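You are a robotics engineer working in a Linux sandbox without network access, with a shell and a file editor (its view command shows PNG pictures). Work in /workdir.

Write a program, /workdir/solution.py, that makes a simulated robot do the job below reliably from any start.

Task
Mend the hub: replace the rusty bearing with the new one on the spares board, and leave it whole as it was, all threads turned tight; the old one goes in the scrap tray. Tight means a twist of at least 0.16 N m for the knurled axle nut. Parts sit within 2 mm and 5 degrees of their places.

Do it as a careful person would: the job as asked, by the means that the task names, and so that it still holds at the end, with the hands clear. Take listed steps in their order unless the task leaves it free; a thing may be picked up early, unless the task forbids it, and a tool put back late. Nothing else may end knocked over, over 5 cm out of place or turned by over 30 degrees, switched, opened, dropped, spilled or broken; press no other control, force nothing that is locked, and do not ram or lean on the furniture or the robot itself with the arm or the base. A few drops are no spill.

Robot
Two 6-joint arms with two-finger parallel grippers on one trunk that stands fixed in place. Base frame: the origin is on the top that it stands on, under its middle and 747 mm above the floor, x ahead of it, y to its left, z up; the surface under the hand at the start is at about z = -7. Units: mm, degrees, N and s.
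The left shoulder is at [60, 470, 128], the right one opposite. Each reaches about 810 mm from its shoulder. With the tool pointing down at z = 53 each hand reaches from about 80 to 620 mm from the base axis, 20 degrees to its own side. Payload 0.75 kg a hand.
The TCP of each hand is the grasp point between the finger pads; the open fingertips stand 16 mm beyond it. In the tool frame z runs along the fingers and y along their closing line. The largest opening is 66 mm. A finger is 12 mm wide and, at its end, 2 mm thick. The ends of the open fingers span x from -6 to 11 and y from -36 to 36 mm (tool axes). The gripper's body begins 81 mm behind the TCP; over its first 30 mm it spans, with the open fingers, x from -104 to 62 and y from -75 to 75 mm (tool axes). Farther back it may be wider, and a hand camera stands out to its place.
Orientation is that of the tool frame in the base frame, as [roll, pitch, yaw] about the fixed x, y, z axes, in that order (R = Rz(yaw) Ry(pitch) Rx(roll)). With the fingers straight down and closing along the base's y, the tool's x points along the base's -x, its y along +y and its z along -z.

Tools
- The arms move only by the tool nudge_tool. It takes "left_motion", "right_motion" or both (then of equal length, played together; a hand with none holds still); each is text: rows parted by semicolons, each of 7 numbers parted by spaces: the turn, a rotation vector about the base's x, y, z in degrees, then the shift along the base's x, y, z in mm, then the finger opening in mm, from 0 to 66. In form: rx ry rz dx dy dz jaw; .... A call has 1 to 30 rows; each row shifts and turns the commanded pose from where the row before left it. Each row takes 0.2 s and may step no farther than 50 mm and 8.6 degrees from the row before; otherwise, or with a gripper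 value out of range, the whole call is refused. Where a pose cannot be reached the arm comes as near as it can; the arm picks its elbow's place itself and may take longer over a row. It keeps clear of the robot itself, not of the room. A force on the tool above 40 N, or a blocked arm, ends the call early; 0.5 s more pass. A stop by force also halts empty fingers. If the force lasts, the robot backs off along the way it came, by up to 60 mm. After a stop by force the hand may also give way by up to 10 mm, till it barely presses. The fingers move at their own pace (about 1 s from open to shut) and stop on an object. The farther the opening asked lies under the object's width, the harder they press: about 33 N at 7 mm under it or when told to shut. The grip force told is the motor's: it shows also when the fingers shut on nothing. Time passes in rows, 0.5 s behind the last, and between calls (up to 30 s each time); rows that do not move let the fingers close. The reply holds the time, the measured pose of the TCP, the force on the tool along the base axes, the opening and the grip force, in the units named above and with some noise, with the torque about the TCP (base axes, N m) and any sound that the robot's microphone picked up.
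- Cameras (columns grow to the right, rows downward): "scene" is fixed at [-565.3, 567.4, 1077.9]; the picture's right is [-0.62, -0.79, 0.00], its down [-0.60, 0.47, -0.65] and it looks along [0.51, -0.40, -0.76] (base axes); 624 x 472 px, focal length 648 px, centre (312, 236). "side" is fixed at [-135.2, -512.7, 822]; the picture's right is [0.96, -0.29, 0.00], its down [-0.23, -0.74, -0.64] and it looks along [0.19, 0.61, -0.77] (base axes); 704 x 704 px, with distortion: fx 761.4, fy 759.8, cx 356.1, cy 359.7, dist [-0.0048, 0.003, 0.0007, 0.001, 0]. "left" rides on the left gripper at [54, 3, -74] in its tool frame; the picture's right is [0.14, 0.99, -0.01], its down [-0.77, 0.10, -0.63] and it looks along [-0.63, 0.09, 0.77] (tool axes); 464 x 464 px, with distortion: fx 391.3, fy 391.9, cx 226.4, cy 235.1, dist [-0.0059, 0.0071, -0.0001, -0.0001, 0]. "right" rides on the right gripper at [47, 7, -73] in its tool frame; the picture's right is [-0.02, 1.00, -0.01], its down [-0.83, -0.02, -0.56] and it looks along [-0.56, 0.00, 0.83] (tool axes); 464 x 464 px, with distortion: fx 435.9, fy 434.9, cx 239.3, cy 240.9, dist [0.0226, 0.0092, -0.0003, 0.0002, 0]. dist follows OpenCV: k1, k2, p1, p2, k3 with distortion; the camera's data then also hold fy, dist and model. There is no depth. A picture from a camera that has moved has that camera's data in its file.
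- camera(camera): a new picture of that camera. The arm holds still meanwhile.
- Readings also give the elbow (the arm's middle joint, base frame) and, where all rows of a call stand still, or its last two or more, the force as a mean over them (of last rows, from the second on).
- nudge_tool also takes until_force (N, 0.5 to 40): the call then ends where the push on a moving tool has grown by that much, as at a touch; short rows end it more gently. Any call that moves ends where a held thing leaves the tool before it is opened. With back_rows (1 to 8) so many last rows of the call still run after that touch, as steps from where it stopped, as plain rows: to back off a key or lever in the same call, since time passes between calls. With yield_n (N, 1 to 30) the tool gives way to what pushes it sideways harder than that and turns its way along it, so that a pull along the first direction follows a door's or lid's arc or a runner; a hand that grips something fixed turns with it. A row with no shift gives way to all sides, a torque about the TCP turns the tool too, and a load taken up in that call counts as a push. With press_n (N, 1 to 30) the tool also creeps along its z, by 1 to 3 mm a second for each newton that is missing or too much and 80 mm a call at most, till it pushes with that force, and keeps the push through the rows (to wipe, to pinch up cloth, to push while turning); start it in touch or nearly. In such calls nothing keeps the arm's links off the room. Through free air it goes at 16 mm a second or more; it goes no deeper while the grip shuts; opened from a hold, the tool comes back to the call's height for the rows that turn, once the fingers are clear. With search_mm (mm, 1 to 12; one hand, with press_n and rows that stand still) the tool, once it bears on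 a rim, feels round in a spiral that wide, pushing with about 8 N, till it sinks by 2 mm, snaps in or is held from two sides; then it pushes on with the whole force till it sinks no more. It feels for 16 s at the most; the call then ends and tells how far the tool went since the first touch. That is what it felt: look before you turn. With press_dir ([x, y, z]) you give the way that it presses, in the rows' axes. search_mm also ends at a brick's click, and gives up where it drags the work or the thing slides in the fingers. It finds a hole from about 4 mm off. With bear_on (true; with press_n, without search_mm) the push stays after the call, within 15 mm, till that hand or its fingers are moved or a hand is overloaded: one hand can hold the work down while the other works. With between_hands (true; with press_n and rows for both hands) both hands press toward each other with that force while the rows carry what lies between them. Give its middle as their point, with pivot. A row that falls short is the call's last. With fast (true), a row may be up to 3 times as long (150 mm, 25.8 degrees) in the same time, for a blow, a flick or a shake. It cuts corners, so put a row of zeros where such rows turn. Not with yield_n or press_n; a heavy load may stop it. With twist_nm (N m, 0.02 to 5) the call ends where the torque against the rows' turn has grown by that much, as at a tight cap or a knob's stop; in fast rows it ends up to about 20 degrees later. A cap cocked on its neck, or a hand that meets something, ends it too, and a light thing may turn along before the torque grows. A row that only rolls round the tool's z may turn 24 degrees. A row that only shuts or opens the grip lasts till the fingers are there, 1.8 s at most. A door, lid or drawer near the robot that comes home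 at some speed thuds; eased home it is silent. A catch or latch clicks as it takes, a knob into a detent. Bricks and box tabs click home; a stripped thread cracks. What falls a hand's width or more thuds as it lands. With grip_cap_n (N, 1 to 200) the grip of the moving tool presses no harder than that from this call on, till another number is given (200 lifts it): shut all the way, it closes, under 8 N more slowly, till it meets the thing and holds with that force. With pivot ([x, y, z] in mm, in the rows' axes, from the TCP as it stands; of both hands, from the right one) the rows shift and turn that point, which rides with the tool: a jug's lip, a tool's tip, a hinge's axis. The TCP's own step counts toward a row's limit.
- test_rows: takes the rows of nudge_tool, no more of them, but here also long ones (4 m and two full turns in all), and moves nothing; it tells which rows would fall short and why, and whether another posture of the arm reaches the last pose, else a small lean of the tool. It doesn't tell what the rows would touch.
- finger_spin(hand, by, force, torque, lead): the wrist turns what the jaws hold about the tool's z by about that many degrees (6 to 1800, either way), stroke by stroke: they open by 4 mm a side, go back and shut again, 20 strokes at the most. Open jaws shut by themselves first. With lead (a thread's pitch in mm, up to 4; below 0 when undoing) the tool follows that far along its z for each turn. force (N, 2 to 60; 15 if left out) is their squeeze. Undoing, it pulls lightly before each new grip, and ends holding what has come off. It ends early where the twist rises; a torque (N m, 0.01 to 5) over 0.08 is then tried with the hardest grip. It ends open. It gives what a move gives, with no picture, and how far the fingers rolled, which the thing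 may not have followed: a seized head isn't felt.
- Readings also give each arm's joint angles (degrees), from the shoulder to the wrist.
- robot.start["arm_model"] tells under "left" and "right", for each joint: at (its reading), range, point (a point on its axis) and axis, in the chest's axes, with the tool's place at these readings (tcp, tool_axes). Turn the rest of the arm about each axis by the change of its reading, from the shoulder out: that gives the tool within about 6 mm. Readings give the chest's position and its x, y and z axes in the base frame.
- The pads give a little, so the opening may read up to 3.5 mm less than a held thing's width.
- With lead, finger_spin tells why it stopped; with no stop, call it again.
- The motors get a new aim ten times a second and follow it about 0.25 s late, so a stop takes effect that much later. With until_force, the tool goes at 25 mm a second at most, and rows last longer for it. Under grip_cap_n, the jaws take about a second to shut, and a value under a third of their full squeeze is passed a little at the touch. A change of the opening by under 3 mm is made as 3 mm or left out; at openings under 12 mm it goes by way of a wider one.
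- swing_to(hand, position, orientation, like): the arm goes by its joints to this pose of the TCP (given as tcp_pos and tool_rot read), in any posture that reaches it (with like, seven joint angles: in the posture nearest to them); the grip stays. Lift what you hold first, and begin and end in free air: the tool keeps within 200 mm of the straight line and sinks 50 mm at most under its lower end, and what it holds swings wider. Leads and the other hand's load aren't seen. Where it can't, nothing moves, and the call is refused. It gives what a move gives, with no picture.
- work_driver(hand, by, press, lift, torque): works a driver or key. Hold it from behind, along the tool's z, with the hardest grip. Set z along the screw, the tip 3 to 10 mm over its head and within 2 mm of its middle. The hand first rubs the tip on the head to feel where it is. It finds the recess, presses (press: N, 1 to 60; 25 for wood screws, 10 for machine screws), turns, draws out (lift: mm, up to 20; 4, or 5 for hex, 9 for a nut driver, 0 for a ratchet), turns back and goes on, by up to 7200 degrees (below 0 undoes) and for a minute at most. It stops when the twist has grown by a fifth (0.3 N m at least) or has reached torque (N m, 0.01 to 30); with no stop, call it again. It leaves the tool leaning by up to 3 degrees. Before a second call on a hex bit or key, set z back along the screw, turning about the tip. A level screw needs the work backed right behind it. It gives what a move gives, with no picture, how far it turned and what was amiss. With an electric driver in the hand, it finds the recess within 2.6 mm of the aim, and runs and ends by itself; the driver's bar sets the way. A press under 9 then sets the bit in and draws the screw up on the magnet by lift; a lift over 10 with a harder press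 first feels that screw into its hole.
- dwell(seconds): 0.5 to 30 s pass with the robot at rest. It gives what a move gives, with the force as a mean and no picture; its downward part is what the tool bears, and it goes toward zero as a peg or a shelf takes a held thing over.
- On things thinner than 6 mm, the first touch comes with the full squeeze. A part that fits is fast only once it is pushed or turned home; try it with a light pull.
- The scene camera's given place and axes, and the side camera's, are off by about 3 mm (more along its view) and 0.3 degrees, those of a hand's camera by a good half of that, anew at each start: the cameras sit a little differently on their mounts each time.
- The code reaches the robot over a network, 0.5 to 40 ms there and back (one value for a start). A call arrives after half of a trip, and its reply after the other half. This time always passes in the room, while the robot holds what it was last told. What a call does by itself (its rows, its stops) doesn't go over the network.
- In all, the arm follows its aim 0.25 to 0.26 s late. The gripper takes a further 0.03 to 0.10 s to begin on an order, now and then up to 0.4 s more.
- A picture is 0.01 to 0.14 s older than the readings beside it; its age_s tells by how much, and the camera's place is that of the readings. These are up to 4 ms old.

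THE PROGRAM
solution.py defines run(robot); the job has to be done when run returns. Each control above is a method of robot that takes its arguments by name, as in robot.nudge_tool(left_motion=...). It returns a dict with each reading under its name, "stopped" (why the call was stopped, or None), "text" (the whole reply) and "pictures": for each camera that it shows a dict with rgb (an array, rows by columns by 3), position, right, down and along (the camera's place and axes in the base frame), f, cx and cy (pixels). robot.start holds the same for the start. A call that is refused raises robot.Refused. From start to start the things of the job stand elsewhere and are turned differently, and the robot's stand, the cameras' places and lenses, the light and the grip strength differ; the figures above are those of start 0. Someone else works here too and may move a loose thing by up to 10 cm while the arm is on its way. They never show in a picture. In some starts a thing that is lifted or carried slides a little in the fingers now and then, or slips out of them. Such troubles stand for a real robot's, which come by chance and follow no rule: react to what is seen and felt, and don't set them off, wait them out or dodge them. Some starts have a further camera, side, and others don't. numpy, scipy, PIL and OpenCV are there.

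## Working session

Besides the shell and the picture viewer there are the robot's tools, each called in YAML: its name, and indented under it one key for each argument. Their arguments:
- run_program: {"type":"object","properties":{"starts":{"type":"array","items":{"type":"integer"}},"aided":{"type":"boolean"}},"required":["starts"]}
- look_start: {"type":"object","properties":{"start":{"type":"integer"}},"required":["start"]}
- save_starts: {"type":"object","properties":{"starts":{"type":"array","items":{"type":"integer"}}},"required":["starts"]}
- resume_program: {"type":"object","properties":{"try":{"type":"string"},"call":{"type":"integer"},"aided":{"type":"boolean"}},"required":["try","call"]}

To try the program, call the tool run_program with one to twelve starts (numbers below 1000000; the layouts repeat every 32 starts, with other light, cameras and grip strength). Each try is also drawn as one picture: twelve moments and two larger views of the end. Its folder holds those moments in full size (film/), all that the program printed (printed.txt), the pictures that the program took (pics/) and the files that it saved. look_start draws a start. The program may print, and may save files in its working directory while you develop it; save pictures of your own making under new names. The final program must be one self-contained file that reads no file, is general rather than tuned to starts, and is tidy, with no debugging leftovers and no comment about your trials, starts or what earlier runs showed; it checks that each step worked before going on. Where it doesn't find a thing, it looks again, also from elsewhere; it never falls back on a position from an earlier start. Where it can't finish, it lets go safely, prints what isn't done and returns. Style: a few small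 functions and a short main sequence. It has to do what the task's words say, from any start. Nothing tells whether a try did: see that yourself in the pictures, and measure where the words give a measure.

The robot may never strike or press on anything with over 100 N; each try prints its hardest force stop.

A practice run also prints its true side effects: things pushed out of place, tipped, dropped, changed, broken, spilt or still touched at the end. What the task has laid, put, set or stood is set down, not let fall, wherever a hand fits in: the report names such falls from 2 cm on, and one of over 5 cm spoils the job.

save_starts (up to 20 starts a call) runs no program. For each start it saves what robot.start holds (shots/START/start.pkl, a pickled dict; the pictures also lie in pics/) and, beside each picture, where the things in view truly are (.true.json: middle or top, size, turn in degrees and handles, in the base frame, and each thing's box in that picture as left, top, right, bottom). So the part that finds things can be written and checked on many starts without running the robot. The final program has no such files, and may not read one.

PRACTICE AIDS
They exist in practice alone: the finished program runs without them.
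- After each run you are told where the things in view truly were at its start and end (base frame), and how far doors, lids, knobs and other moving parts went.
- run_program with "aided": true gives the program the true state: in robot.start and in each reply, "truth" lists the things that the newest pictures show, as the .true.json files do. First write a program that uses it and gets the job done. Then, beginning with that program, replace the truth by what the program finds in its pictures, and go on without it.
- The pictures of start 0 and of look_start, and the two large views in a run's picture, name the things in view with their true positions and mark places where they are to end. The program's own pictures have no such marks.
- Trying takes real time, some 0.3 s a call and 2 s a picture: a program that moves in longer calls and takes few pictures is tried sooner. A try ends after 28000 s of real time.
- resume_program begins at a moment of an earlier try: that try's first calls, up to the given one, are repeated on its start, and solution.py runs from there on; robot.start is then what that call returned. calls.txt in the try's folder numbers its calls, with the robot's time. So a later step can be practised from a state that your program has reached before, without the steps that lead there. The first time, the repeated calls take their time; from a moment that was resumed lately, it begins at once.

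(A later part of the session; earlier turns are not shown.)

run_program:
  starts: [300,301,302,303,304,305,306,307,308,309,312,313]

```text
start 300: the program ran to its end; ended at 1025 s after 803 calls; force stops 0; side effects: none; picture: runs/067_start300/film.png
truly, at the start (base frame, mm): axle stand middle [205.0, -134.0, 67.0], turned 95.0 degrees; hub shell middle [205.0, -134.0, 78.0], turned 95.0 degrees; bearing middle [103.0, 250.0, 9.0], turned -104.0 degrees; dust cap middle [205.0, -134.0, 120.0], turned 95.0 degrees; knurled axle nut middle [205.0, -134.0, 133.0], turned 95.0 degrees; rusty bearing middle [205.0, -134.0, 109.0], turned 95.0 degrees; scrap tray top [14.0, -218.0, 0.0], turned -108.0 degrees
truly, at the end (base frame, mm): axle stand middle [206.0, -134.0, 67.0], turned 94.0 degrees; bearing middle [206.0, -134.0, 47.0], turned 85.0 degrees; hub shell middle [206.0, -134.0, 78.0], turned 83.0 degrees; bearing middle [206.0, -134.0, 109.0], turned 176.0 degrees; dust cap middle [206.0, -134.0, 120.0], turned 100.0 degrees; knurled axle nut middle [206.0, -134.0, 133.0], turned 150.0 degrees; rusty bearing middle [18.0, -221.0, 5.0], turned 39.0 degrees; scrap tray top [14.0, -218.0, 0.0], turned -108.0 degrees; spares board middle [125.0, 257.0, 0.0], turned 73.0 degrees
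The axle nut is tight at 0.34 N m.
The hub is mended, and the rusty bearing is in the scrap tray.

start 301: the program ran to its end; ended at 1047 s after 812 calls; force stops 0; side effects: none; picture: runs/067_start301/film.png
truly, at the start (base frame, mm): axle stand middle [132.0, 46.0, 72.0], turned -53.0 degrees; hub shell middle [132.0, 46.0, 84.0], turned -53.0 degrees; bearing middle [209.0, -228.0, 10.0], turned -138.0 degrees; dust cap middle [132.0, 46.0, 130.0], turned -53.0 degrees; knurled axle nut middle [132.0, 46.0, 146.0], turned 165.0 degrees; rusty bearing middle [132.0, 46.0, 118.0], turned -53.0 degrees; scrap tray top [144.0, 214.0, 0.0], turned 94.0 degrees; hub leaflet middle [494.0, 27.0, 129.0], turned -93.0 degrees; scrap tray middle [144.0, 214.0, 7.0], turned -86.0 degrees; spares board middle [193.0, -223.0, 1.0], turned -77.0 degrees; orange t-shirt middle [412.0, 505.0, 29.0], its own corners (two of the hem, then the upper outer ends) [[386.0, 587.0, -2.0], [415.0, 513.0, -2.0], [321.0, 444.0, -3.0], [478.0, 571.0, -3.0]], the middle of its top edge [396.0, 412.0, -2.0], 21% lying open
truly, at the end (base frame, mm): axle stand middle [129.0, 46.0, 72.0], turned -55.0 degrees; spacer tube middle [129.0, 46.0, 84.0], turned -63.0 degrees; hub shell middle [129.0, 46.0, 84.0], turned -63.0 degrees; bearing middle [129.0, 46.0, 118.0], turned -96.0 degrees; dust cap middle [129.0, 47.0, 130.0], turned -62.0 degrees; knurled axle nut middle [129.0, 46.0, 143.0], turned -19.0 degrees; scrap tray top [144.0, 214.0, 0.0], turned 94.0 degrees; orange t-shirt middle [412.0, 505.0, 29.0], its own corners (two of the hem, then the upper outer ends) [[386.0, 587.0, -2.0], [415.0, 513.0, -2.0], [321.0, 444.0, -3.0], [478.0, 571.0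, -3.0]], the middle of its top edge [396.0, 412.0, -2.0], 21% lying open; spares board middle [197.0, -224.0, 1.0], turned -77.0 degrees; scrap tray middle [144.0, 214.0, 7.0], turned -86.0 degrees
The axle nut is tight at 0.24 N m.
The hub is mended, and the rusty bearing is in the scrap tray.

start 302: the program ran to its end; ended at 1254 s after 1015 calls; force stops 0; side effects: none; picture: runs/067_start302/film.png
truly, at the start (base frame, mm): axle stand middle [121.0, -66.0, 70.0], turned -119.0 degrees; bearing middle [202.0, -278.0, 12.0], turned 144.0 degrees; hub shell middle [121.0, -66.0, 81.0], turned -119.0 degrees; bearing middle [121.0, -66.0, 113.0], turned -119.0 degrees; dust cap middle [121.0, -66.0, 124.0], turned -119.0 degrees; knurled axle nut middle [121.0, -66.0, 139.0], turned 65.0 degrees; rusty bearing middle [121.0, -66.0, 49.0], turned -119.0 degrees; scrap tray top [266.0, 227.0, 2.0], turned 71.0 degrees; hub leaflet middle [461.0, -107.0, 131.0], turned -96.0 degrees; spares board middle [214.0, -267.0, 3.0], turned -73.0 degrees; scrap tray middle [266.0, 227.0, 9.0], turned -109.0 degrees
truly, at the end (base frame, mm): axle stand middle [121.0, -66.0, 70.0], turned -120.0 degrees; bearing middle [121.0, -66.0, 49.0], turned 171.0 degrees; hub shell middle [121.0, -66.0, 81.0], turned -116.0 degrees; bearing middle [121.0, -66.0, 113.0], turned -116.0 degrees; dust cap middle [121.0, -66.0, 124.0], turned -113.0 degrees; knurled axle nut middle [121.0, -66.0, 137.0], turned -99.0 degrees; rusty bearing middle [261.0, 231.0, 7.0], turned 170.0 degrees; scrap tray top [270.0, 230.0, 2.0], turned 71.0 degrees; orange t-shirt middle [522.0, 438.0, 31.0], its own corners (two of the hem, then the upper outer ends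) [[515.0, 524.0, 0.0], [527.0, 446.0, 0.0], [419.0, 399.0, -1.0], [601.0, 488.0, -1.0]], the middle of its top edge [486.0, 351.0, 0.0], 21% lying open; scrap tray middle [270.0, 230.0, 9.0], turned -109.0 degrees; spares board middle [213.0, -267.0, 3.0], turned -73.0 degrees; hub leaflet middle [461.0, -107.0, 131.0], turned -96.0 degrees
The axle nut is tight at 0.32 N m.
The hub is mended, and the rusty bearing is in the scrap tray.

start 303: the program ran to its end; ended at 1012 s after 781 calls; force stops 0; side effects: none; picture: runs/067_start303/film.png
truly, at the start (base frame, mm): axle stand middle [158.0, 18.0, 78.0], turned -106.0 degrees; hub shell middle [158.0, 18.0, 90.0], turned -106.0 degrees; bearing middle [180.0, -187.0, 5.0], turned -122.0 degrees; dust cap middle [158.0, 18.0, 137.0], turned -106.0 degrees; knurled axle nut middle [158.0, 18.0, 153.0], turned -31.0 degrees; rusty bearing middle [158.0, 18.0, 125.0], turned -106.0 degrees; scrap tray top [219.0, 226.0, 3.0], turned 37.0 degrees; hub leaflet middle [479.0, -57.0, 132.0], turned -103.0 degrees; scrap tray middle [219.0, 226.0, 10.0], turned -143.0 degrees; spares board middle [241.0, -286.0, 3.0], turned -94.0 degrees; orange t-shirt middle [487.0, 486.0, 32.0], its own corners (two of the hem, then the upper outer ends) [[474.0, 571.0, 1.0], [492.0, 494.0, 1.0], [388.0, 439.0, 0.0], [562.0, 541.0, 0.0]], the middle of its top edge [458.0, 396.0, 1.0], 21% lying open
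truly, at the end (base frame, mm): axle stand middle [158.0, 18.0, 78.0], turned -106.0 degrees; hub shell middle [157.0, 18.0, 90.0], turned -110.0 degrees; bearing middle [157.0, 18.0, 125.0], turned -155.0 degrees; dust cap middle [158.0, 18.0, 137.0], turned -107.0 degrees; knurled axle nut middle [158.0, 18.0, 150.0], turned -20.0 degrees; rusty bearing middle [222.0, 228.0, 9.0], turned -95.0 degrees; scrap tray top [221.0, 229.0, 3.0], turned 37.0 degrees; orange t-shirt middle [487.0, 486.0, 32.0], its own corners (two of the hem, then the upper outer ends) [[474.0, 571.0, 1.0], [492.0, 494.0, 1.0], [388.0, 439.0, 0.0], [562.0, 541.0, 0.0]], the middle of its top edge [458.0, 396.0, 1.0], 21% lying open; spares board middle [241.0, -286.0, 3.0], turned -94.0 degrees; scrap tray middle [221.0, 229.0, 10.0], turned -143.0 degrees
The axle nut is tight at 0.29 N m.
The hub is mended, and the rusty bearing is in the scrap tray.

start 304: the program ran to its end; ended at 1174 s after 958 calls; force stops 0; side effects: none; picture: runs/067_start304/film.png
truly, at the start (base frame, mm): axle stand middle [156.0, -104.0, 70.0], turned -67.0 degrees; bearing middle [98.0, -252.0, 1.0], turned 99.0 degrees; hub shell middle [156.0, -104.0, 82.0], turned -67.0 degrees; bearing middle [156.0, -104.0, 115.0], turned -67.0 degrees; dust cap middle [156.0, -104.0, 127.0], turned -67.0 degrees; knurled axle nut middle [156.0, -104.0, 140.0], turned 52.0 degrees; scrap tray top [179.0, 205.0, 0.0], turned 81.0 degrees; hub leaflet middle [395.0, -13.0, 128.0], turned -101.0 degrees; scrap tray middle [179.0, 205.0, 6.0], turned -99.0 degrees; spares board middle [67.0, -316.0, 0.0], turned -117.0 degrees
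truly, at the end (base frame, mm): axle stand middle [146.0, -99.0, 70.0], turned -77.0 degrees; bearing middle [147.0, -99.0, 49.0], turned 84.0 degrees; hub shell middle [146.0, -99.0, 82.0], turned -76.0 degrees; bearing middle [146.0, -100.0, 115.0], turned -76.0 degrees; dust cap middle [146.0, -99.0, 127.0], turned -63.0 degrees; knurled axle nut middle [146.0, -99.0, 140.0], turned 15.0 degrees; rusty bearing middle [197.0, 185.0, 5.0], turned -99.0 degrees; scrap tray top [179.0, 205.0, 0.0], turned 82.0 degrees; orange t-shirt middle [466.0, 372.0, 28.0], its own corners (two of the hem, then the upper outer ends) [[468.0, 458.0, -3.0], [471.0, 379.0, -3.0], [360.0, 344.0, -3.0], [550.0, 413.0, -3.0]], the middle of its top edge [421.0, 289.0, -2.0], 21% lying open; scrap tray middle [179.0, 205.0, 6.0], turned -98.0 degrees; spares board middle [67.0, -316.0, 0.0], turned -117.0 degrees
The axle nut is tight at 0.26 N m.
The hub is mended, and the rusty bearing is in the scrap tray.

start 305: the program ran to its end; ended at 1033 s after 783 calls; force stops 0; side effects: none; picture: runs/067_start305/film.png
truly, at the start (base frame, mm): axle stand middle [69.0, -148.0, 70.0], turned -99.0 degrees; hub shell middle [69.0, -148.0, 81.0], turned -99.0 degrees; bearing middle [181.0, -376.0, 11.0], turned -157.0 degrees; dust cap middle [69.0, -148.0, 123.0], turned -99.0 degrees; knurled axle nut middle [69.0, -148.0, 138.0], turned 126.0 degrees; rusty bearing middle [69.0, -148.0, 112.0], turned -99.0 degrees; scrap tray top [193.0, 142.0, 3.0], turned 77.0 degrees; orange t-shirt middle [488.0, 369.0, 32.0], its own corners (two of the hem, then the upper outer ends) [[483.0, 456.0, 1.0], [493.0, 377.0, 1.0], [385.0, 333.0, 0.0], [568.0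, 418.0, 0.0]], the middle of its top edge [450.0, 283.0, 1.0], 21% lying open; spares board middle [156.0, -331.0, 3.0], turned -106.0 degrees; hub leaflet middle [463.0, -96.0, 132.0], turned -104.0 degrees
truly, at the end (base frame, mm): axle stand middle [67.0, -149.0, 70.0], turned -97.0 degrees; bearing middle [68.0, -149.0, 50.0], turned -87.0 degrees; hub shell middle [67.0, -149.0, 81.0], turned -87.0 degrees; bearing middle [67.0, -149.0, 112.0], turned -74.0 degrees; dust cap middle [67.0, -149.0, 123.0], turned -88.0 degrees; knurled axle nut middle [67.0, -149.0, 135.0], turned 124.0 degrees; rusty bearing middle [192.0, 144.0, 8.0], turned -30.0 degrees; scrap tray top [192.0, 143.0, 3.0], turned 77.0 degrees; orange t-shirt middle [488.0, 369.0, 32.0], its own corners (two of the hem, then the upper outer ends) [[483.0, 456.0, 1.0], [493.0, 377.0, 1.0], [385.0, 333.0, 0.0], [568.0, 418.0, 0.0]], the middle of its top edge [450.0, 283.0, 1.0], 21% lying open; spares board middle [156.0, -330.0, 3.0], turned -106.0 degrees; hub leaflet middle [463.0, -96.0, 132.0], turned -104.0 degrees; scrap tray middle [192.0, 143.0, 10.0], turned -103.0 degrees
The axle nut is tight at 0.34 N m.
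The hub is mended, and the rusty bearing is in the scrap tray.

start 306: the program ran to its end; ended at 1062 s after 827 calls; force stops 0; side effects: none; picture: runs/067_start306/film.png
truly, at the start (base frame, mm): axle stand middle [142.0, -26.0, 75.0], turned -19.0 degrees; hub shell middle [142.0, -26.0, 87.0], turned -19.0 degrees; bearing middle [90.0, -344.0, 4.0], turned -6.0 degrees; dust cap middle [142.0, -26.0, 133.0], turned -19.0 degrees; knurled axle nut middle [142.0, -26.0, 146.0], turned -19.0 degrees; rusty bearing middle [142.0, -26.0, 121.0], turned -19.0 degrees; scrap tray top [176.0, 177.0, 2.0], turned 75.0 degrees; hub leaflet middle [425.0, -151.0, 131.0], turned -96.0 degrees; scrap tray middle [176.0, 177.0, 9.0], turned -105.0 degrees; spares board middle [151.0, -310.0, 2.0], turned -112.0 degrees; orange t-shirt middle [516.0, 343.0, 31.0], its own corners (two of the hem, then the upper outer ends) [[517.0, 430.0, 0.0], [522.0, 350.0, 0.0], [411.0, 314.0, 0.0], [599.0, 386.0, 0.0]], the middle of its top edge [473.0, 260.0, 1.0], 21% lying open
truly, at the end (base frame, mm): axle stand middle [142.0, -26.0, 75.0], turned -19.0 degrees; bearing middle [142.0, -26.0, 53.0], turned -17.0 degrees; hub shell middle [142.0, -26.0, 87.0], turned -15.0 degrees; bearing middle [142.0, -26.0, 121.0], turned 5.0 degrees; dust cap middle [142.0, -26.0, 133.0], turned -14.0 degrees; knurled axle nut middle [142.0, -26.0, 146.0], turned -174.0 degrees; rusty bearing middle [183.0, 157.0, 8.0], turned 74.0 degrees; scrap tray top [176.0, 176.0, 2.0], turned 75.0 degrees; orange t-shirt middle [516.0, 343.0, 31.0], its own corners (two of the hem, then the upper outer ends) [[517.0, 430.0, 0.0], [522.0, 350.0, 0.0], [411.0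, 314.0, 0.0], [599.0, 386.0, 0.0]], the middle of its top edge [473.0, 260.0, 1.0], 21% lying open; hub leaflet middle [425.0, -151.0, 131.0], turned -96.0 degrees; spares board middle [158.0, -308.0, 2.0], turned -111.0 degrees; scrap tray middle [176.0, 176.0, 9.0], turned -105.0 degrees
The axle nut is tight at 0.33 N m.
The hub is mended, and the rusty bearing is in the scrap tray.

start 307: the program ran to its end; ended at 880 s after 698 calls; force stops 0; side effects: none; picture: runs/067_start307/film.png
truly, at the start (base frame, mm): axle stand middle [150.0, -143.0, 69.0], turned -24.0 degrees; hub shell middle [150.0, -143.0, 81.0], turned -24.0 degrees; bearing middle [259.0, -283.0, 7.0], turned 98.0 degrees; dust cap middle [150.0, -143.0, 126.0], turned -24.0 degrees; knurled axle nut middle [150.0, -143.0, 140.0], turned -97.0 degrees; rusty bearing middle [150.0, -143.0, 114.0], turned -24.0 degrees; scrap tray top [50.0, 178.0, -2.0], turned 76.0 degrees; orange t-shirt middle [317.0, 489.0, 27.0], its own corners (two of the hem, then the upper outer ends) [[285.0, 570.0, -4.0], [319.0, 498.0, -4.0], [230.0, 422.0, -5.0], [377.0, 560.0, -5.0]], the middle of its top edge [308.0, 396.0, -4.0], 21% lying open; spares board middle [222.0, -294.0, -2.0], turned -38.0 degrees
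truly, at the end (base frame, mm): axle stand middle [150.0, -142.0, 69.0], turned -24.0 degrees; hub shell middle [150.0, -142.0, 81.0], turned -15.0 degrees; bearing middle [150.0, -143.0, 114.0], turned 129.0 degrees; dust cap middle [150.0, -143.0, 126.0], turned -27.0 degrees; knurled axle nut middle [150.0, -142.0, 139.0], turned -96.0 degrees; rusty bearing middle [50.0, 178.0, 3.0], turned -135.0 degrees; scrap tray top [50.0, 178.0, -2.0], turned 76.0 degrees; orange t-shirt middle [317.0, 489.0, 27.0], its own corners (two of the hem, then the upper outer ends) [[285.0, 570.0, -4.0], [319.0, 498.0, -4.0], [230.0, 422.0, -5.0], [377.0, 560.0, -5.0]], the middle of its top edge [308.0, 396.0, -4.0], 21% lying open; spares board middle [222.0, -294.0, -2.0], turned -38.0 degrees
The axle nut is tight at 0.38 N m.
The hub is mended, and the rusty bearing is in the scrap tray.

start 308: the program ran to its end; ended at 1069 s after 846 calls; force stops 0; side effects: none; picture: runs/067_start308/film.png
truly, at the start (base frame, mm): axle stand middle [166.0, -60.0, 64.0], turned -156.0 degrees; hub shell middle [166.0, -60.0, 75.0], turned -156.0 degrees; bearing middle [118.0, -245.0, 5.0], turned 7.0 degrees; dust cap middle [166.0, -60.0, 117.0], turned -156.0 degrees; knurled axle nut middle [166.0, -60.0, 132.0], turned -87.0 degrees; rusty bearing middle [166.0, -60.0, 106.0], turned -156.0 degrees; scrap tray top [174.0, 237.0, -4.0], turned 70.0 degrees; hub leaflet middle [421.0, -71.0, 125.0], turned -103.0 degrees; scrap tray middle [174.0, 237.0, 3.0], turned -110.0 degrees; spares board middle [108.0, -242.0, -4.0], turned -89.0 degrees
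truly, at the end (base frame, mm): axle stand middle [167.0, -60.0, 64.0], turned -156.0 degrees; hub shell middle [167.0, -60.0, 75.0], turned -162.0 degrees; bearing middle [167.0, -61.0, 106.0], turned 8.0 degrees; dust cap middle [167.0, -61.0, 117.0], turned -147.0 degrees; knurled axle nut middle [167.0, -60.0, 130.0], turned 83.0 degrees; rusty bearing middle [164.0, 249.0, 1.0], turned -103.0 degrees; scrap tray top [180.0, 238.0, -4.0], turned 70.0 degrees; orange t-shirt middle [478.0, 419.0, 25.0], its own corners (two of the hem, then the upper outer ends) [[478.0, 506.0, -6.0], [484.0, 427.0, -6.0], [373.0, 389.0, -7.0], [561.0, 463.0, -7.0]], the middle of its top edge [436.0, 336.0, -6.0], 21% lying open; scrap tray middle [180.0, 238.0, 3.0], turned -110.0 degrees; spares board middle [108.0, -242.0, -4.0], turned -89.0 degrees; hub leaflet middle [421.0, -71.0, 125.0], turned -103.0 degrees
The axle nut is tight at 0.36 N m.
The hub is mended, and the rusty bearing is in the scrap tray.

start 309: the program ran to its end; ended at 1193 s after 992 calls; force stops 0; side effects: none; picture: runs/067_start309/film.png
truly, at the start (base frame, mm): axle stand middle [200.0, -38.0, 66.0], turned -98.0 degrees; bearing middle [183.0, -331.0, 10.0], turned -74.0 degrees; hub shell middle [200.0, -38.0, 77.0], turned -98.0 degrees; bearing middle [200.0, -38.0, 107.0], turned -98.0 degrees; dust cap middle [200.0, -38.0, 118.0], turned -98.0 degrees; knurled axle nut middle [200.0, -38.0, 130.0], turned -98.0 degrees; scrap tray top [199.0, 150.0, 0.0], turned 96.0 degrees; hub leaflet middle [430.0, -155.0, 129.0], turned -107.0 degrees; scrap tray middle [199.0, 150.0, 7.0], turned -84.0 degrees; spares board middle [159.0, -300.0, 1.0],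 turned -88.0 degrees; orange t-shirt middle [448.0, 381.0, 29.0], its own corners (two of the hem, then the upper outer ends) [[435.0, 466.0, -2.0], [452.0, 389.0, -2.0], [348.0, 335.0, -2.0], [523.0, 436.0, -2.0]], the middle of its top edge [418.0, 292.0, -1.0], 21% lying open
truly, at the end (base frame, mm): axle stand middle [203.0, -43.0, 66.0], turned -104.0 degrees; bearing middle [203.0, -43.0, 46.0], turned -27.0 degrees; hub shell middle [203.0, -43.0, 77.0], turned -104.0 degrees; bearing middle [203.0, -43.0, 107.0], turned -104.0 degrees; dust cap middle [203.0, -43.0, 118.0], turned -108.0 degrees; knurled axle nut middle [203.0, -43.0, 130.0], turned -166.0 degrees; rusty bearing middle [204.0, 152.0, 5.0], turned -93.0 degrees; scrap tray top [199.0, 150.0, 0.0], turned 96.0 degrees; orange t-shirt middle [448.0, 381.0, 29.0], its own corners (two of the hem, then the upper outer ends) [[435.0, 466.0, -2.0], [452.0, 389.0, -2.0], [348.0, 335.0, -2.0], [523.0, 436.0, -2.0]], the middle of its top edge [418.0, 292.0, -1.0], 21% lying open; hub leaflet middle [430.0, -155.0, 129.0], turned -107.0 degrees; spares board middle [159.0, -300.0, 1.0], turned -88.0 degrees; scrap tray middle [199.0, 150.0, 7.0], turned -84.0 degrees
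The axle nut is tight at 0.27 N m.
The hub is mended, and the rusty bearing is in the scrap tray.

start 312: the program ran to its end; ended at 1224 s after 1024 calls; force stops 0; side effects: none; picture: runs/067_start312/film.png
truly, at the start (base frame, mm): axle stand middle [68.0, -141.0, 70.0], turned -122.0 degrees; bearing middle [223.0, -225.0, 8.0], turned -33.0 degrees; hub shell middle [68.0, -141.0, 82.0], turned -122.0 degrees; bearing middle [68.0, -141.0, 115.0], turned -122.0 degrees; dust cap middle [68.0, -141.0, 126.0], turned -122.0 degrees; knurled axle nut middle [68.0, -141.0, 140.0], turned 132.0 degrees; scrap tray top [135.0, 258.0, 0.0], turned 52.0 degrees; orange t-shirt middle [416.0, 481.0, 28.0], its own corners (two of the hem, then the upper outer ends) [[397.0, 566.0, -2.0], [419.0, 490.0, -3.0], [320.0, 428.0, -3.0], [487.0, 542.0, -3.0]], the middle of its top edge [393.0, 390.0, -2.0], 21% lying open; spares board middle [188.0, -258.0, 0.0], turned -102.0 degrees; scrap tray middle [135.0, 258.0, 6.0], turned -128.0 degrees; hub leaflet middle [434.0, 4.0, 129.0], turned -87.0 degrees
truly, at the end (base frame, mm): axle stand middle [68.0, -141.0, 70.0], turned -122.0 degrees; bearing middle [68.0, -141.0, 49.0], turned 43.0 degrees; hub shell middle [68.0, -142.0, 82.0], turned -122.0 degrees; bearing middle [68.0, -142.0, 115.0], turned -122.0 degrees; dust cap middle [68.0, -141.0, 126.0], turned -125.0 degrees; knurled axle nut middle [68.0, -141.0, 139.0], turned -122.0 degrees; rusty bearing middle [139.0, 258.0, 5.0], turned -83.0 degrees; scrap tray top [135.0, 258.0, 0.0], turned 52.0 degrees; orange t-shirt middle [416.0, 481.0, 28.0], its own corners (two of the hem, then the upper outer ends) [[397.0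, 566.0, -2.0], [419.0, 490.0, -3.0], [320.0, 428.0, -3.0], [487.0, 542.0, -3.0]], the middle of its top edge [393.0, 390.0, -2.0], 21% lying open; spares board middle [188.0, -258.0, 0.0], turned -102.0 degrees; scrap tray middle [135.0, 258.0, 6.0], turned -128.0 degrees
The axle nut is tight at 0.29 N m.
The hub is mended, and the rusty bearing is in the scrap tray.

start 313: the program ran to its end; ended at 1210 s after 986 calls; force stops 0; side effects: none; picture: runs/067_start313/film.png
truly, at the start (base frame, mm): axle stand middle [171.0, -46.0, 71.0], turned 86.0 degrees; bearing middle [76.0, 322.0, 3.0], turned 116.0 degrees; hub shell middle [171.0, -46.0, 82.0], turned 86.0 degrees; bearing middle [171.0, -46.0, 115.0], turned 86.0 degrees; dust cap middle [171.0, -46.0, 126.0], turned 86.0 degrees; knurled axle nut middle [171.0, -46.0, 139.0], turned 86.0 degrees; rusty bearing middle [171.0, -46.0, 50.0], turned 86.0 degrees; scrap tray top [14.0, -199.0, 1.0], turned -116.0 degrees; spares board middle [150.0, 245.0, 2.0], turned 83.0 degrees; scrap tray middle [14.0, -199.0, 8.0], turned 64.0 degrees
truly, at the end (base frame, mm): axle stand middle [171.0, -46.0, 71.0], turned 86.0 degrees; bearing middle [172.0, -46.0, 50.0], turned 157.0 degrees; hub shell middle [171.0, -46.0, 82.0], turned 86.0 degrees; bearing middle [171.0, -46.0, 115.0], turned 86.0 degrees; dust cap middle [171.0, -46.0, 126.0], turned 84.0 degrees; knurled axle nut middle [171.0, -46.0, 139.0], turned 25.0 degrees; rusty bearing middle [13.0, -193.0, 6.0], turned 150.0 degrees; scrap tray top [17.0, -193.0, 1.0], turned -115.0 degrees; spares board middle [150.0, 245.0, 2.0], turned 83.0 degrees
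The axle nut is tight at 0.31 N m.
The hub is mended, and the rusty bearing is in the scrap tray.
```

View /workdir/runs/067_start301/film.png

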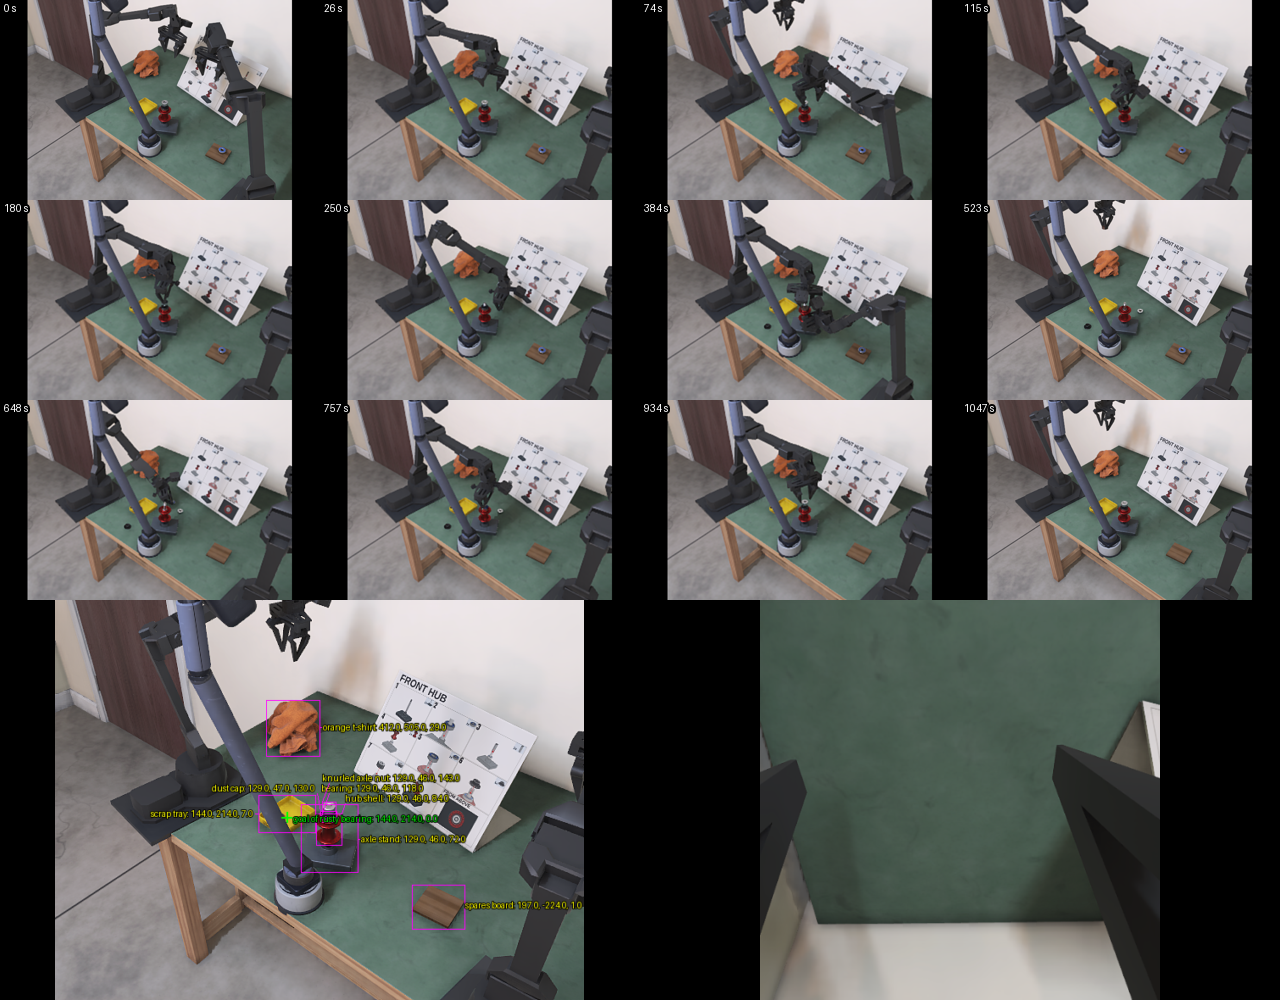

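```bash
cd /workdir; ls runs/067_start301/pics/*.png | xargs -n1 basename | sort -n | tr '\n' ' ' | cut -c1-1400; echo; for s in 066_start240 065_start214; do grep -E ' nut [0-9-]|STEP' runs/$s/all.txt | tr -d "'" | tr -s ' ' | sed -E 's/, \((knurled|bearing|rusty|dust|hub|spacer).*//' | cut -c1-110; done
```

```text
000_left.png 000_right.png 000_scene.png 000_side.png 003_scene.png 004_side.png 005_left.png 006_right.png 013_scene.png 014_side.png 015_left.png 016_right.png 020_left.png 024_left.png 028_left.png 032_left.png 035_left.png 039_left.png 043_left.png 050_right.png 054_right.png 058_right.png 062_right.png 065_right.png 069_right.png 076_left.png 079_left.png 105_left.png 109_left.png 138_left.png 152_left.png 165_left.png 184_left.png 207_left.png 234_left.png 237_left.png 250_left.png 263_left.png 287_left.png 290_left.png 300_right.png 312_left.png 315_left.png 329_left.png 355_left.png 358_left.png 369_right.png 381_left.png 384_left.png 399_left.png 427_left.png 430_left.png 433_scene.png 434_side.png 437_left.png 440_left.png 443_left.png 447_left.png 450_left.png 474_left.png 477_left.png 483_right.png 489_left.png 505_left.png 509_left.png 541_left.png 552_left.png 562_left.png 565_left.png 568_left.png 579_left.png 583_left.png 585_left.png 614_left.png 644_left.png 647_left.png 650_left.png 653_left.png 664_left.png 669_left.png 671_left.png 704_left.png 707_left.png 710_left.png 714_left.png 724_left.png 728_left.png 730_left.png 753_left.png 757_left.png 775_left.png 790_left.png 802_left.png 815_left.png 829_left.png 842_left.png 864_left.png 

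2/2 STEP survey [(axle st, 156, -104, 70, 0)]
32/41 STEP calibrate_helper [(axle st, 156, -104, 70, 0)]
60/94 STEP gauge_fingers [(axle st, 156, -104, 70, 0)]
83/119 STEP remove axle nut [(axle st, 156, -104, 70, 0)
104/140 nut 2.3 [ 146. -105.84] [-0.27 0.17 5.31] 25.5 31.7 [(axle st, 156, -104, 70, 0)
123/163 nut 3.1 [ 146.35 -106.11] [-0.45 0.65 6.47] 25.9 31.5 [(axle st, 156, -104, 70, 0)
137/182 nut 5.0 [ 146.24 -106. ] [0.12 0.49 5.68] 25.9 31.6 [(axle st, 156, -104, 70, 0)
149/198 nut 7.2 [ 146.31 -105.26] [-0.21 0.53 5.52] 25.5 31.4 [(axle st, 156, -104, 70, 0)
165/217 nut 8.5 [ 146.16 -105.96] [-0.03 0.52 6.09] 25.2 19.8 [(axle st, 156, -104, 70, 0)
181/237 nut 10.0 [ 146.33 -105.81] [-0.12 0.72 6.03] 24.8 21.3 [(axle st, 156, -104, 70, 0)
216/279 STEP remove dust cap [(axle st, 156, -104, 70, 0)
270/339 STEP inspect_bearings [(axle st, 156, -104, 70, 0)]
273/342 STEP remove hub shell [(axle st, 156, -104, 70, 0)
337/413 STEP remove spacer tube [(axle st, 156, -104, 70, 0)]
401/485 STEP remove rusty bearing [(axle st, 156, -104, 70, 0)
486/583 STEP mount new bearing [(axle st, 156, -104, 70, 0)
554/669 STEP mount spacer tube [(axle st, 156, -104, 70, 0)]
620/742 STEP mount hub shell [(axle st, 156, -104, 70, 0)
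648/789 STEP mount hub shell [(axle st, 156, -104, 70, 0)
829/1071 STEP mount dust cap [(axle st, 156, -104, 70, 0)
890/1136 STEP mount axle nut [(axle st, 156, -104, 70, 0)
910/1157 grasp axle nut 24.8 32.9 f -0.1 [-0.76 -0.66 5.13]
932/1179 enter axle nut 0 left 1.4 [ 0.27 -0.13]
961/1215 nut 8.6 [ 144.92 -106.86] [0.22 0.39 5.79] 25.2 19.7 [(axle st, 155, -104, 70, 0)
977/1236 nut 6.6 [ 145.06 -106.82] [-0.36 0.75 5.23] 25.5 25.3 [(axle st, 155, -104, 70, 0)
990/1253 nut 5.0 [ 145.02 -107. ] [0.08 0.49 4.83] 25.5 28.6 [(axle st, 155, -104, 70, 0)
1003/1270 nut 3.6 [ 144.99 -106.51] [-0.07 0.39 6.58] 25.5 31.7 [(axle st, 155, -104, 70, 0)
1016/1289 nut 2.4 [ 145.07 -106.65] [0.38 0.35 5.87] 24.8 21.3 [(axle st, 155, -104, 70, 0)
1030/1309 nut 1.5 [ 145.05 -106.85] [0.31 0.63 5.01] 25.9 31.2 [(axle st, 155, -104, 70, 0)
1043/1329 nut 0.9 [ 144.94 -106.86] [1.38 0.28 6.43] 25.5 24.4 [(axle st, 155, -104, 70, 0)
1054/1346 mounted axle nut 0.6197022321668442 [(axle st, 160, -106, 70, 0)
2/2 STEP survey [(axle st, 139, -29, 65, 0)]
32/47 STEP calibrate_helper [(axle st, 139, -29, 65, 0)]
60/104 STEP gauge_fingers [(axle st, 139, -29, 65, 0)]
84/130 STEP remove axle nut [(axle st, 139, -29, 65, 0)
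102/149 nut 4.7 [139.24 -29.75] [-0.24 -0.24 6.14] 25.1 24.6 [(axle st, 139, -29, 65, 0)
121/173 nut 6.3 [139.39 -29.89] [ 0.1 -0.25 5.07] 25.0 19.4 [(axle st, 139, -29, 65, 0)
135/192 nut 6.7 [139.29 -30.31] [ 0.31 -0.5 5.98] 24.1 21.1 [(axle st, 139, -29, 65, 0)
156/217 nut 8.9 [139.52 -29.76] [-0.31 -0.06 6.2 ] 24.2 21.2 [(axle st, 139, -29, 65, 0)
175/240 nut 10.6 [139.13 -29.68] [ 0.63 -0.43 5.57] 24.4 19.6 [(axle st, 139, -29, 65, 0)
193/262 nut 12.6 [139.1 -29.56] [-0.19 -0.19 5.44] 24.6 21.8 [(axle st, 139, -29, 65, 0)
229/307 STEP remove dust cap [(axle st, 139, -29, 65, 0)
280/364 STEP inspect_bearings [(axle st, 139, -29, 65, 0)]
283/368 STEP remove rusty bearing [(axle st, 139, -29, 65, 0)
418/560 STEP mount new bearing [(axle st, 139, -29, 65, 0)
505/668 STEP mount dust cap [(axle st, 139, -29, 65, 0)
562/731 STEP mount axle nut [(axle st, 139, -29, 65, 0)
579/751 grasp axle nut 24.2 33.1 f 0.1 [-0.5 -0.74 6.35]
598/772 enter axle nut 0 left 3.0 [-0.37 -0.04]
625/807 nut 9.8 [139.17 -30.5 ] [ 0.55 -0.21 6.33] 24.1 18.1 [(axle st, 139, -29, 65, 0)
638/826 nut 8.8 [139.27 -30.96] [ 0.82 -0.2 5.65] 24.5 19.6 [(axle st, 139, -29, 65, 0)
652/846 nut 7.0 [139.42 -30.99] [ 0.88 -0.27 4.21] 24.8 19.7 [(axle st, 139, -29, 65, 0)
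663/861 nut 5.5 [140.64 -31. ] [ 0.03 -0.4 6.76] 24.6 21.8 [(axle st, 140, -29, 65, 0)
676/880 nut 3.9 [140.75 -31.11] [ 0.57 -0.22 5.62] 24.9 20.7 [(axle st, 141, -29, 65, 0)
690/900 nut 3.2 [140.81 -31.18] [ 0.17 -0.61 5.69] 24.8 20.2 [(axle st, 141, -30, 65, 0)
703/921 nut 2.0 [140.83 -31.09] [ 1.89 -0.58 4.07] 25.1 25.1 [(axle st, 141, -30, 65, 0)
715/941 nut 1.2 [141.28 -31.67] [1.58 0.09 5.02] 24.4 21.4 [(axle st, 141, -30, 65, 0)
729/962 nut 1.1 [143.16 -31.98] [-1.18 -0.32 4.35] 24.9 19.1 [(axle st, 143, -30, 65, 0)
743/984 mounted axle nut 0.5171228823799936 [(axle st, 143, -30, 65, 0)
```

```bash
cd /workdir && ls runs/067_start301/pics | tail -30 && cat runs/067_start301/printed.txt && cmp solution.py tmp/final_067.py && echo same
```

```text
707_left.json
707_left.png
710_left.json
710_left.png
714_left.json
714_left.png
724_left.json
724_left.png
728_left.json
728_left.png
730_left.json
730_left.png
753_left.json
753_left.png
757_left.json
757_left.png
775_left.json
775_left.png
790_left.json
790_left.png
802_left.json
802_left.png
815_left.json
815_left.png
829_left.json
829_left.png
842_left.json
842_left.png
864_left.json
864_left.png
The axle nut is tight at 0.24 N m.
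The hub is mended, and the rusty bearing is in the scrap tray.
same
```

View /workdir/runs/067_start301/pics/477_left.png

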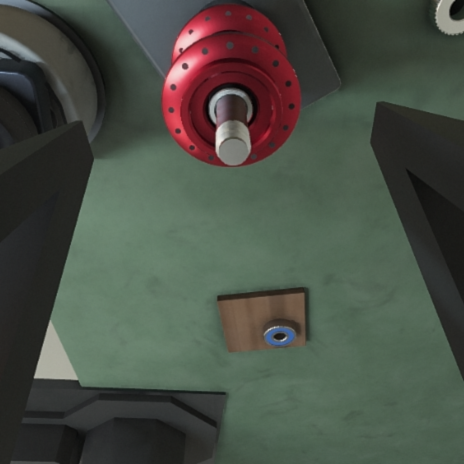

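```bash
cd /workdir && ls runs/067_start301/pics/*.png | xargs -n1 basename | tr '\n' ' '; echo; cat dev/ov2.py | head -40
```

```text
000_left.png 000_right.png 000_scene.png 000_side.png 003_scene.png 004_side.png 005_left.png 006_right.png 013_scene.png 014_side.png 015_left.png 016_right.png 020_left.png 024_left.png 028_left.png 032_left.png 035_left.png 039_left.png 043_left.png 050_right.png 054_right.png 058_right.png 062_right.png 065_right.png 069_right.png 076_left.png 079_left.png 105_left.png 109_left.png 138_left.png 152_left.png 165_left.png 184_left.png 207_left.png 234_left.png 237_left.png 250_left.png 263_left.png 287_left.png 290_left.png 300_right.png 312_left.png 315_left.png 329_left.png 355_left.png 358_left.png 369_right.png 381_left.png 384_left.png 399_left.png 427_left.png 430_left.png 433_scene.png 434_side.png 437_left.png 440_left.png 443_left.png 447_left.png 450_left.png 474_left.png 477_left.png 483_right.png 489_left.png 505_left.png 509_left.png 541_left.png 552_left.png 562_left.png 565_left.png 568_left.png 579_left.png 583_left.png 585_left.png 614_left.png 644_left.png 647_left.png 650_left.png 653_left.png 664_left.png 669_left.png 671_left.png 704_left.png 707_left.png 710_left.png 714_left.png 724_left.png 728_left.png 730_left.png 753_left.png 757_left.png 775_left.png 790_left.png 802_left.png 815_left.png 829_left.png 842_left.png 864_left.png 
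# usage: ov2.py RUN:n,n,... RUN:n ... [cols size]
__name__='x'; exec(open('/workdir/dev/t9.py').read())
ims=[]; full=os.environ.get('FULL','1')!='0'
args=[a for a in sys.argv[1:] if ':' in a]; rest=[int(a) for a in sys.argv[1:] if ':' not in a]
for a in args:
    r,ns=a.split(':'); ns=[int(x) for x in ns.split(',')]; d=glob.glob('/workdir/runs/'+r)[0]
    for s in looks(d):
        if s['n'] not in ns: continue
        v=view_of(s); part=Part(**s['part']); pts,_=outline(v,part,s['pose'],s['size']); u=v.project(apply(s['pose'],pts))
        c=np.clip((u.min(0)+u.max(0))/2,0,463); h=min(232,max((u.max(0)-u.min(0)).max()*.62,40))
        if full: c,h=(232,232),232
        ims.append(draw(v,[u],max(1,int(300/h)),(*c,h),text='%s p%d %s %.2f'%(d.split('start')[1],s['n'],s['tag'],s['score'])))
print(len(ims)); mont(ims,*(rest or [4,400]),rot=False)
```

View /workdir/runs/067_start301/pics/474_left.png

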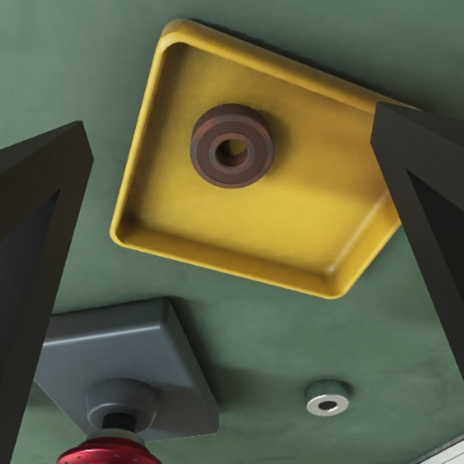

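```bash
cd /workdir && ls runs/067_start301; head -5 runs/067_start301/calls.txt | cut -c1-250; for d in runs/067_start*; do echo "== $d $(wc -l < $d/calls.txt) calls; scene pics: $(ls $d/pics/*_scene.png | xargs -n1 basename | cut -c1-3 | tr '\n' ' ')"; cat $d/printed.txt; grep -iE 'thud|left the|slip|slid|crack|lost' $d/calls.txt | cut -c1-200 | head; done
```

```text
calls.txt
film
film.png
pics
printed.txt
solution.py
1 0.8 s swing_to
2 1.5 s swing_to
3 1.5 s camera
4 1.5 s camera
5 1.6 s camera
== runs/067_start300 803 calls; scene pics: 000 003 012 
The axle nut is tight at 0.34 N m.
The hub is mended, and the rusty bearing is in the scrap tray.
== runs/067_start301 812 calls; scene pics: 000 003 013 433 
The axle nut is tight at 0.24 N m.
The hub is mended, and the rusty bearing is in the scrap tray.
== runs/067_start302 1015 calls; scene pics: 000 003 012 
The axle nut is tight at 0.32 N m.
The hub is mended, and the rusty bearing is in the scrap tray.
== runs/067_start303 781 calls; scene pics: 000 003 013 
The axle nut is tight at 0.29 N m.
The hub is mended, and the rusty bearing is in the scrap tray.
== runs/067_start304 958 calls; scene pics: 000 003 012 
The axle nut is tight at 0.26 N m.
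The hub is mended, and the rusty bearing is in the scrap tray.
== runs/067_start305 783 calls; scene pics: 000 003 012 
The axle nut is tight at 0.34 N m.
The hub is mended, and the rusty bearing is in the scrap tray.
== runs/067_start306 825 calls; scene pics: 000 003 012 
The axle nut is tight at 0.33 N m.
The hub is mended, and the rusty bearing is in the scrap tray.
== runs/067_start307 698 calls; scene pics: 000 003 012 
The axle nut is tight at 0.38 N m.
The hub is mended, and the rusty bearing is in the scrap tray.
== runs/067_start308 846 calls; scene pics: 000 003 012 
The axle nut is tight at 0.36 N m.
The hub is mended, and the rusty bearing is in the scrap tray.
== runs/067_start309 992 calls; scene pics: 000 003 013 
The axle nut is tight at 0.27 N m.
The hub is mended, and the rusty bearing is in the scrap tray.
== runs/067_start312 1024 calls; scene pics: 000 003 012 
The axle nut is tight at 0.29 N m.
The hub is mended, and the rusty bearing is in the scrap tray.
== runs/067_start313 986 calls; scene pics: 000 003 012 
The axle nut is tight at 0.31 N m.
The hub is mended, and the rusty bearing is in the scrap tray.
```

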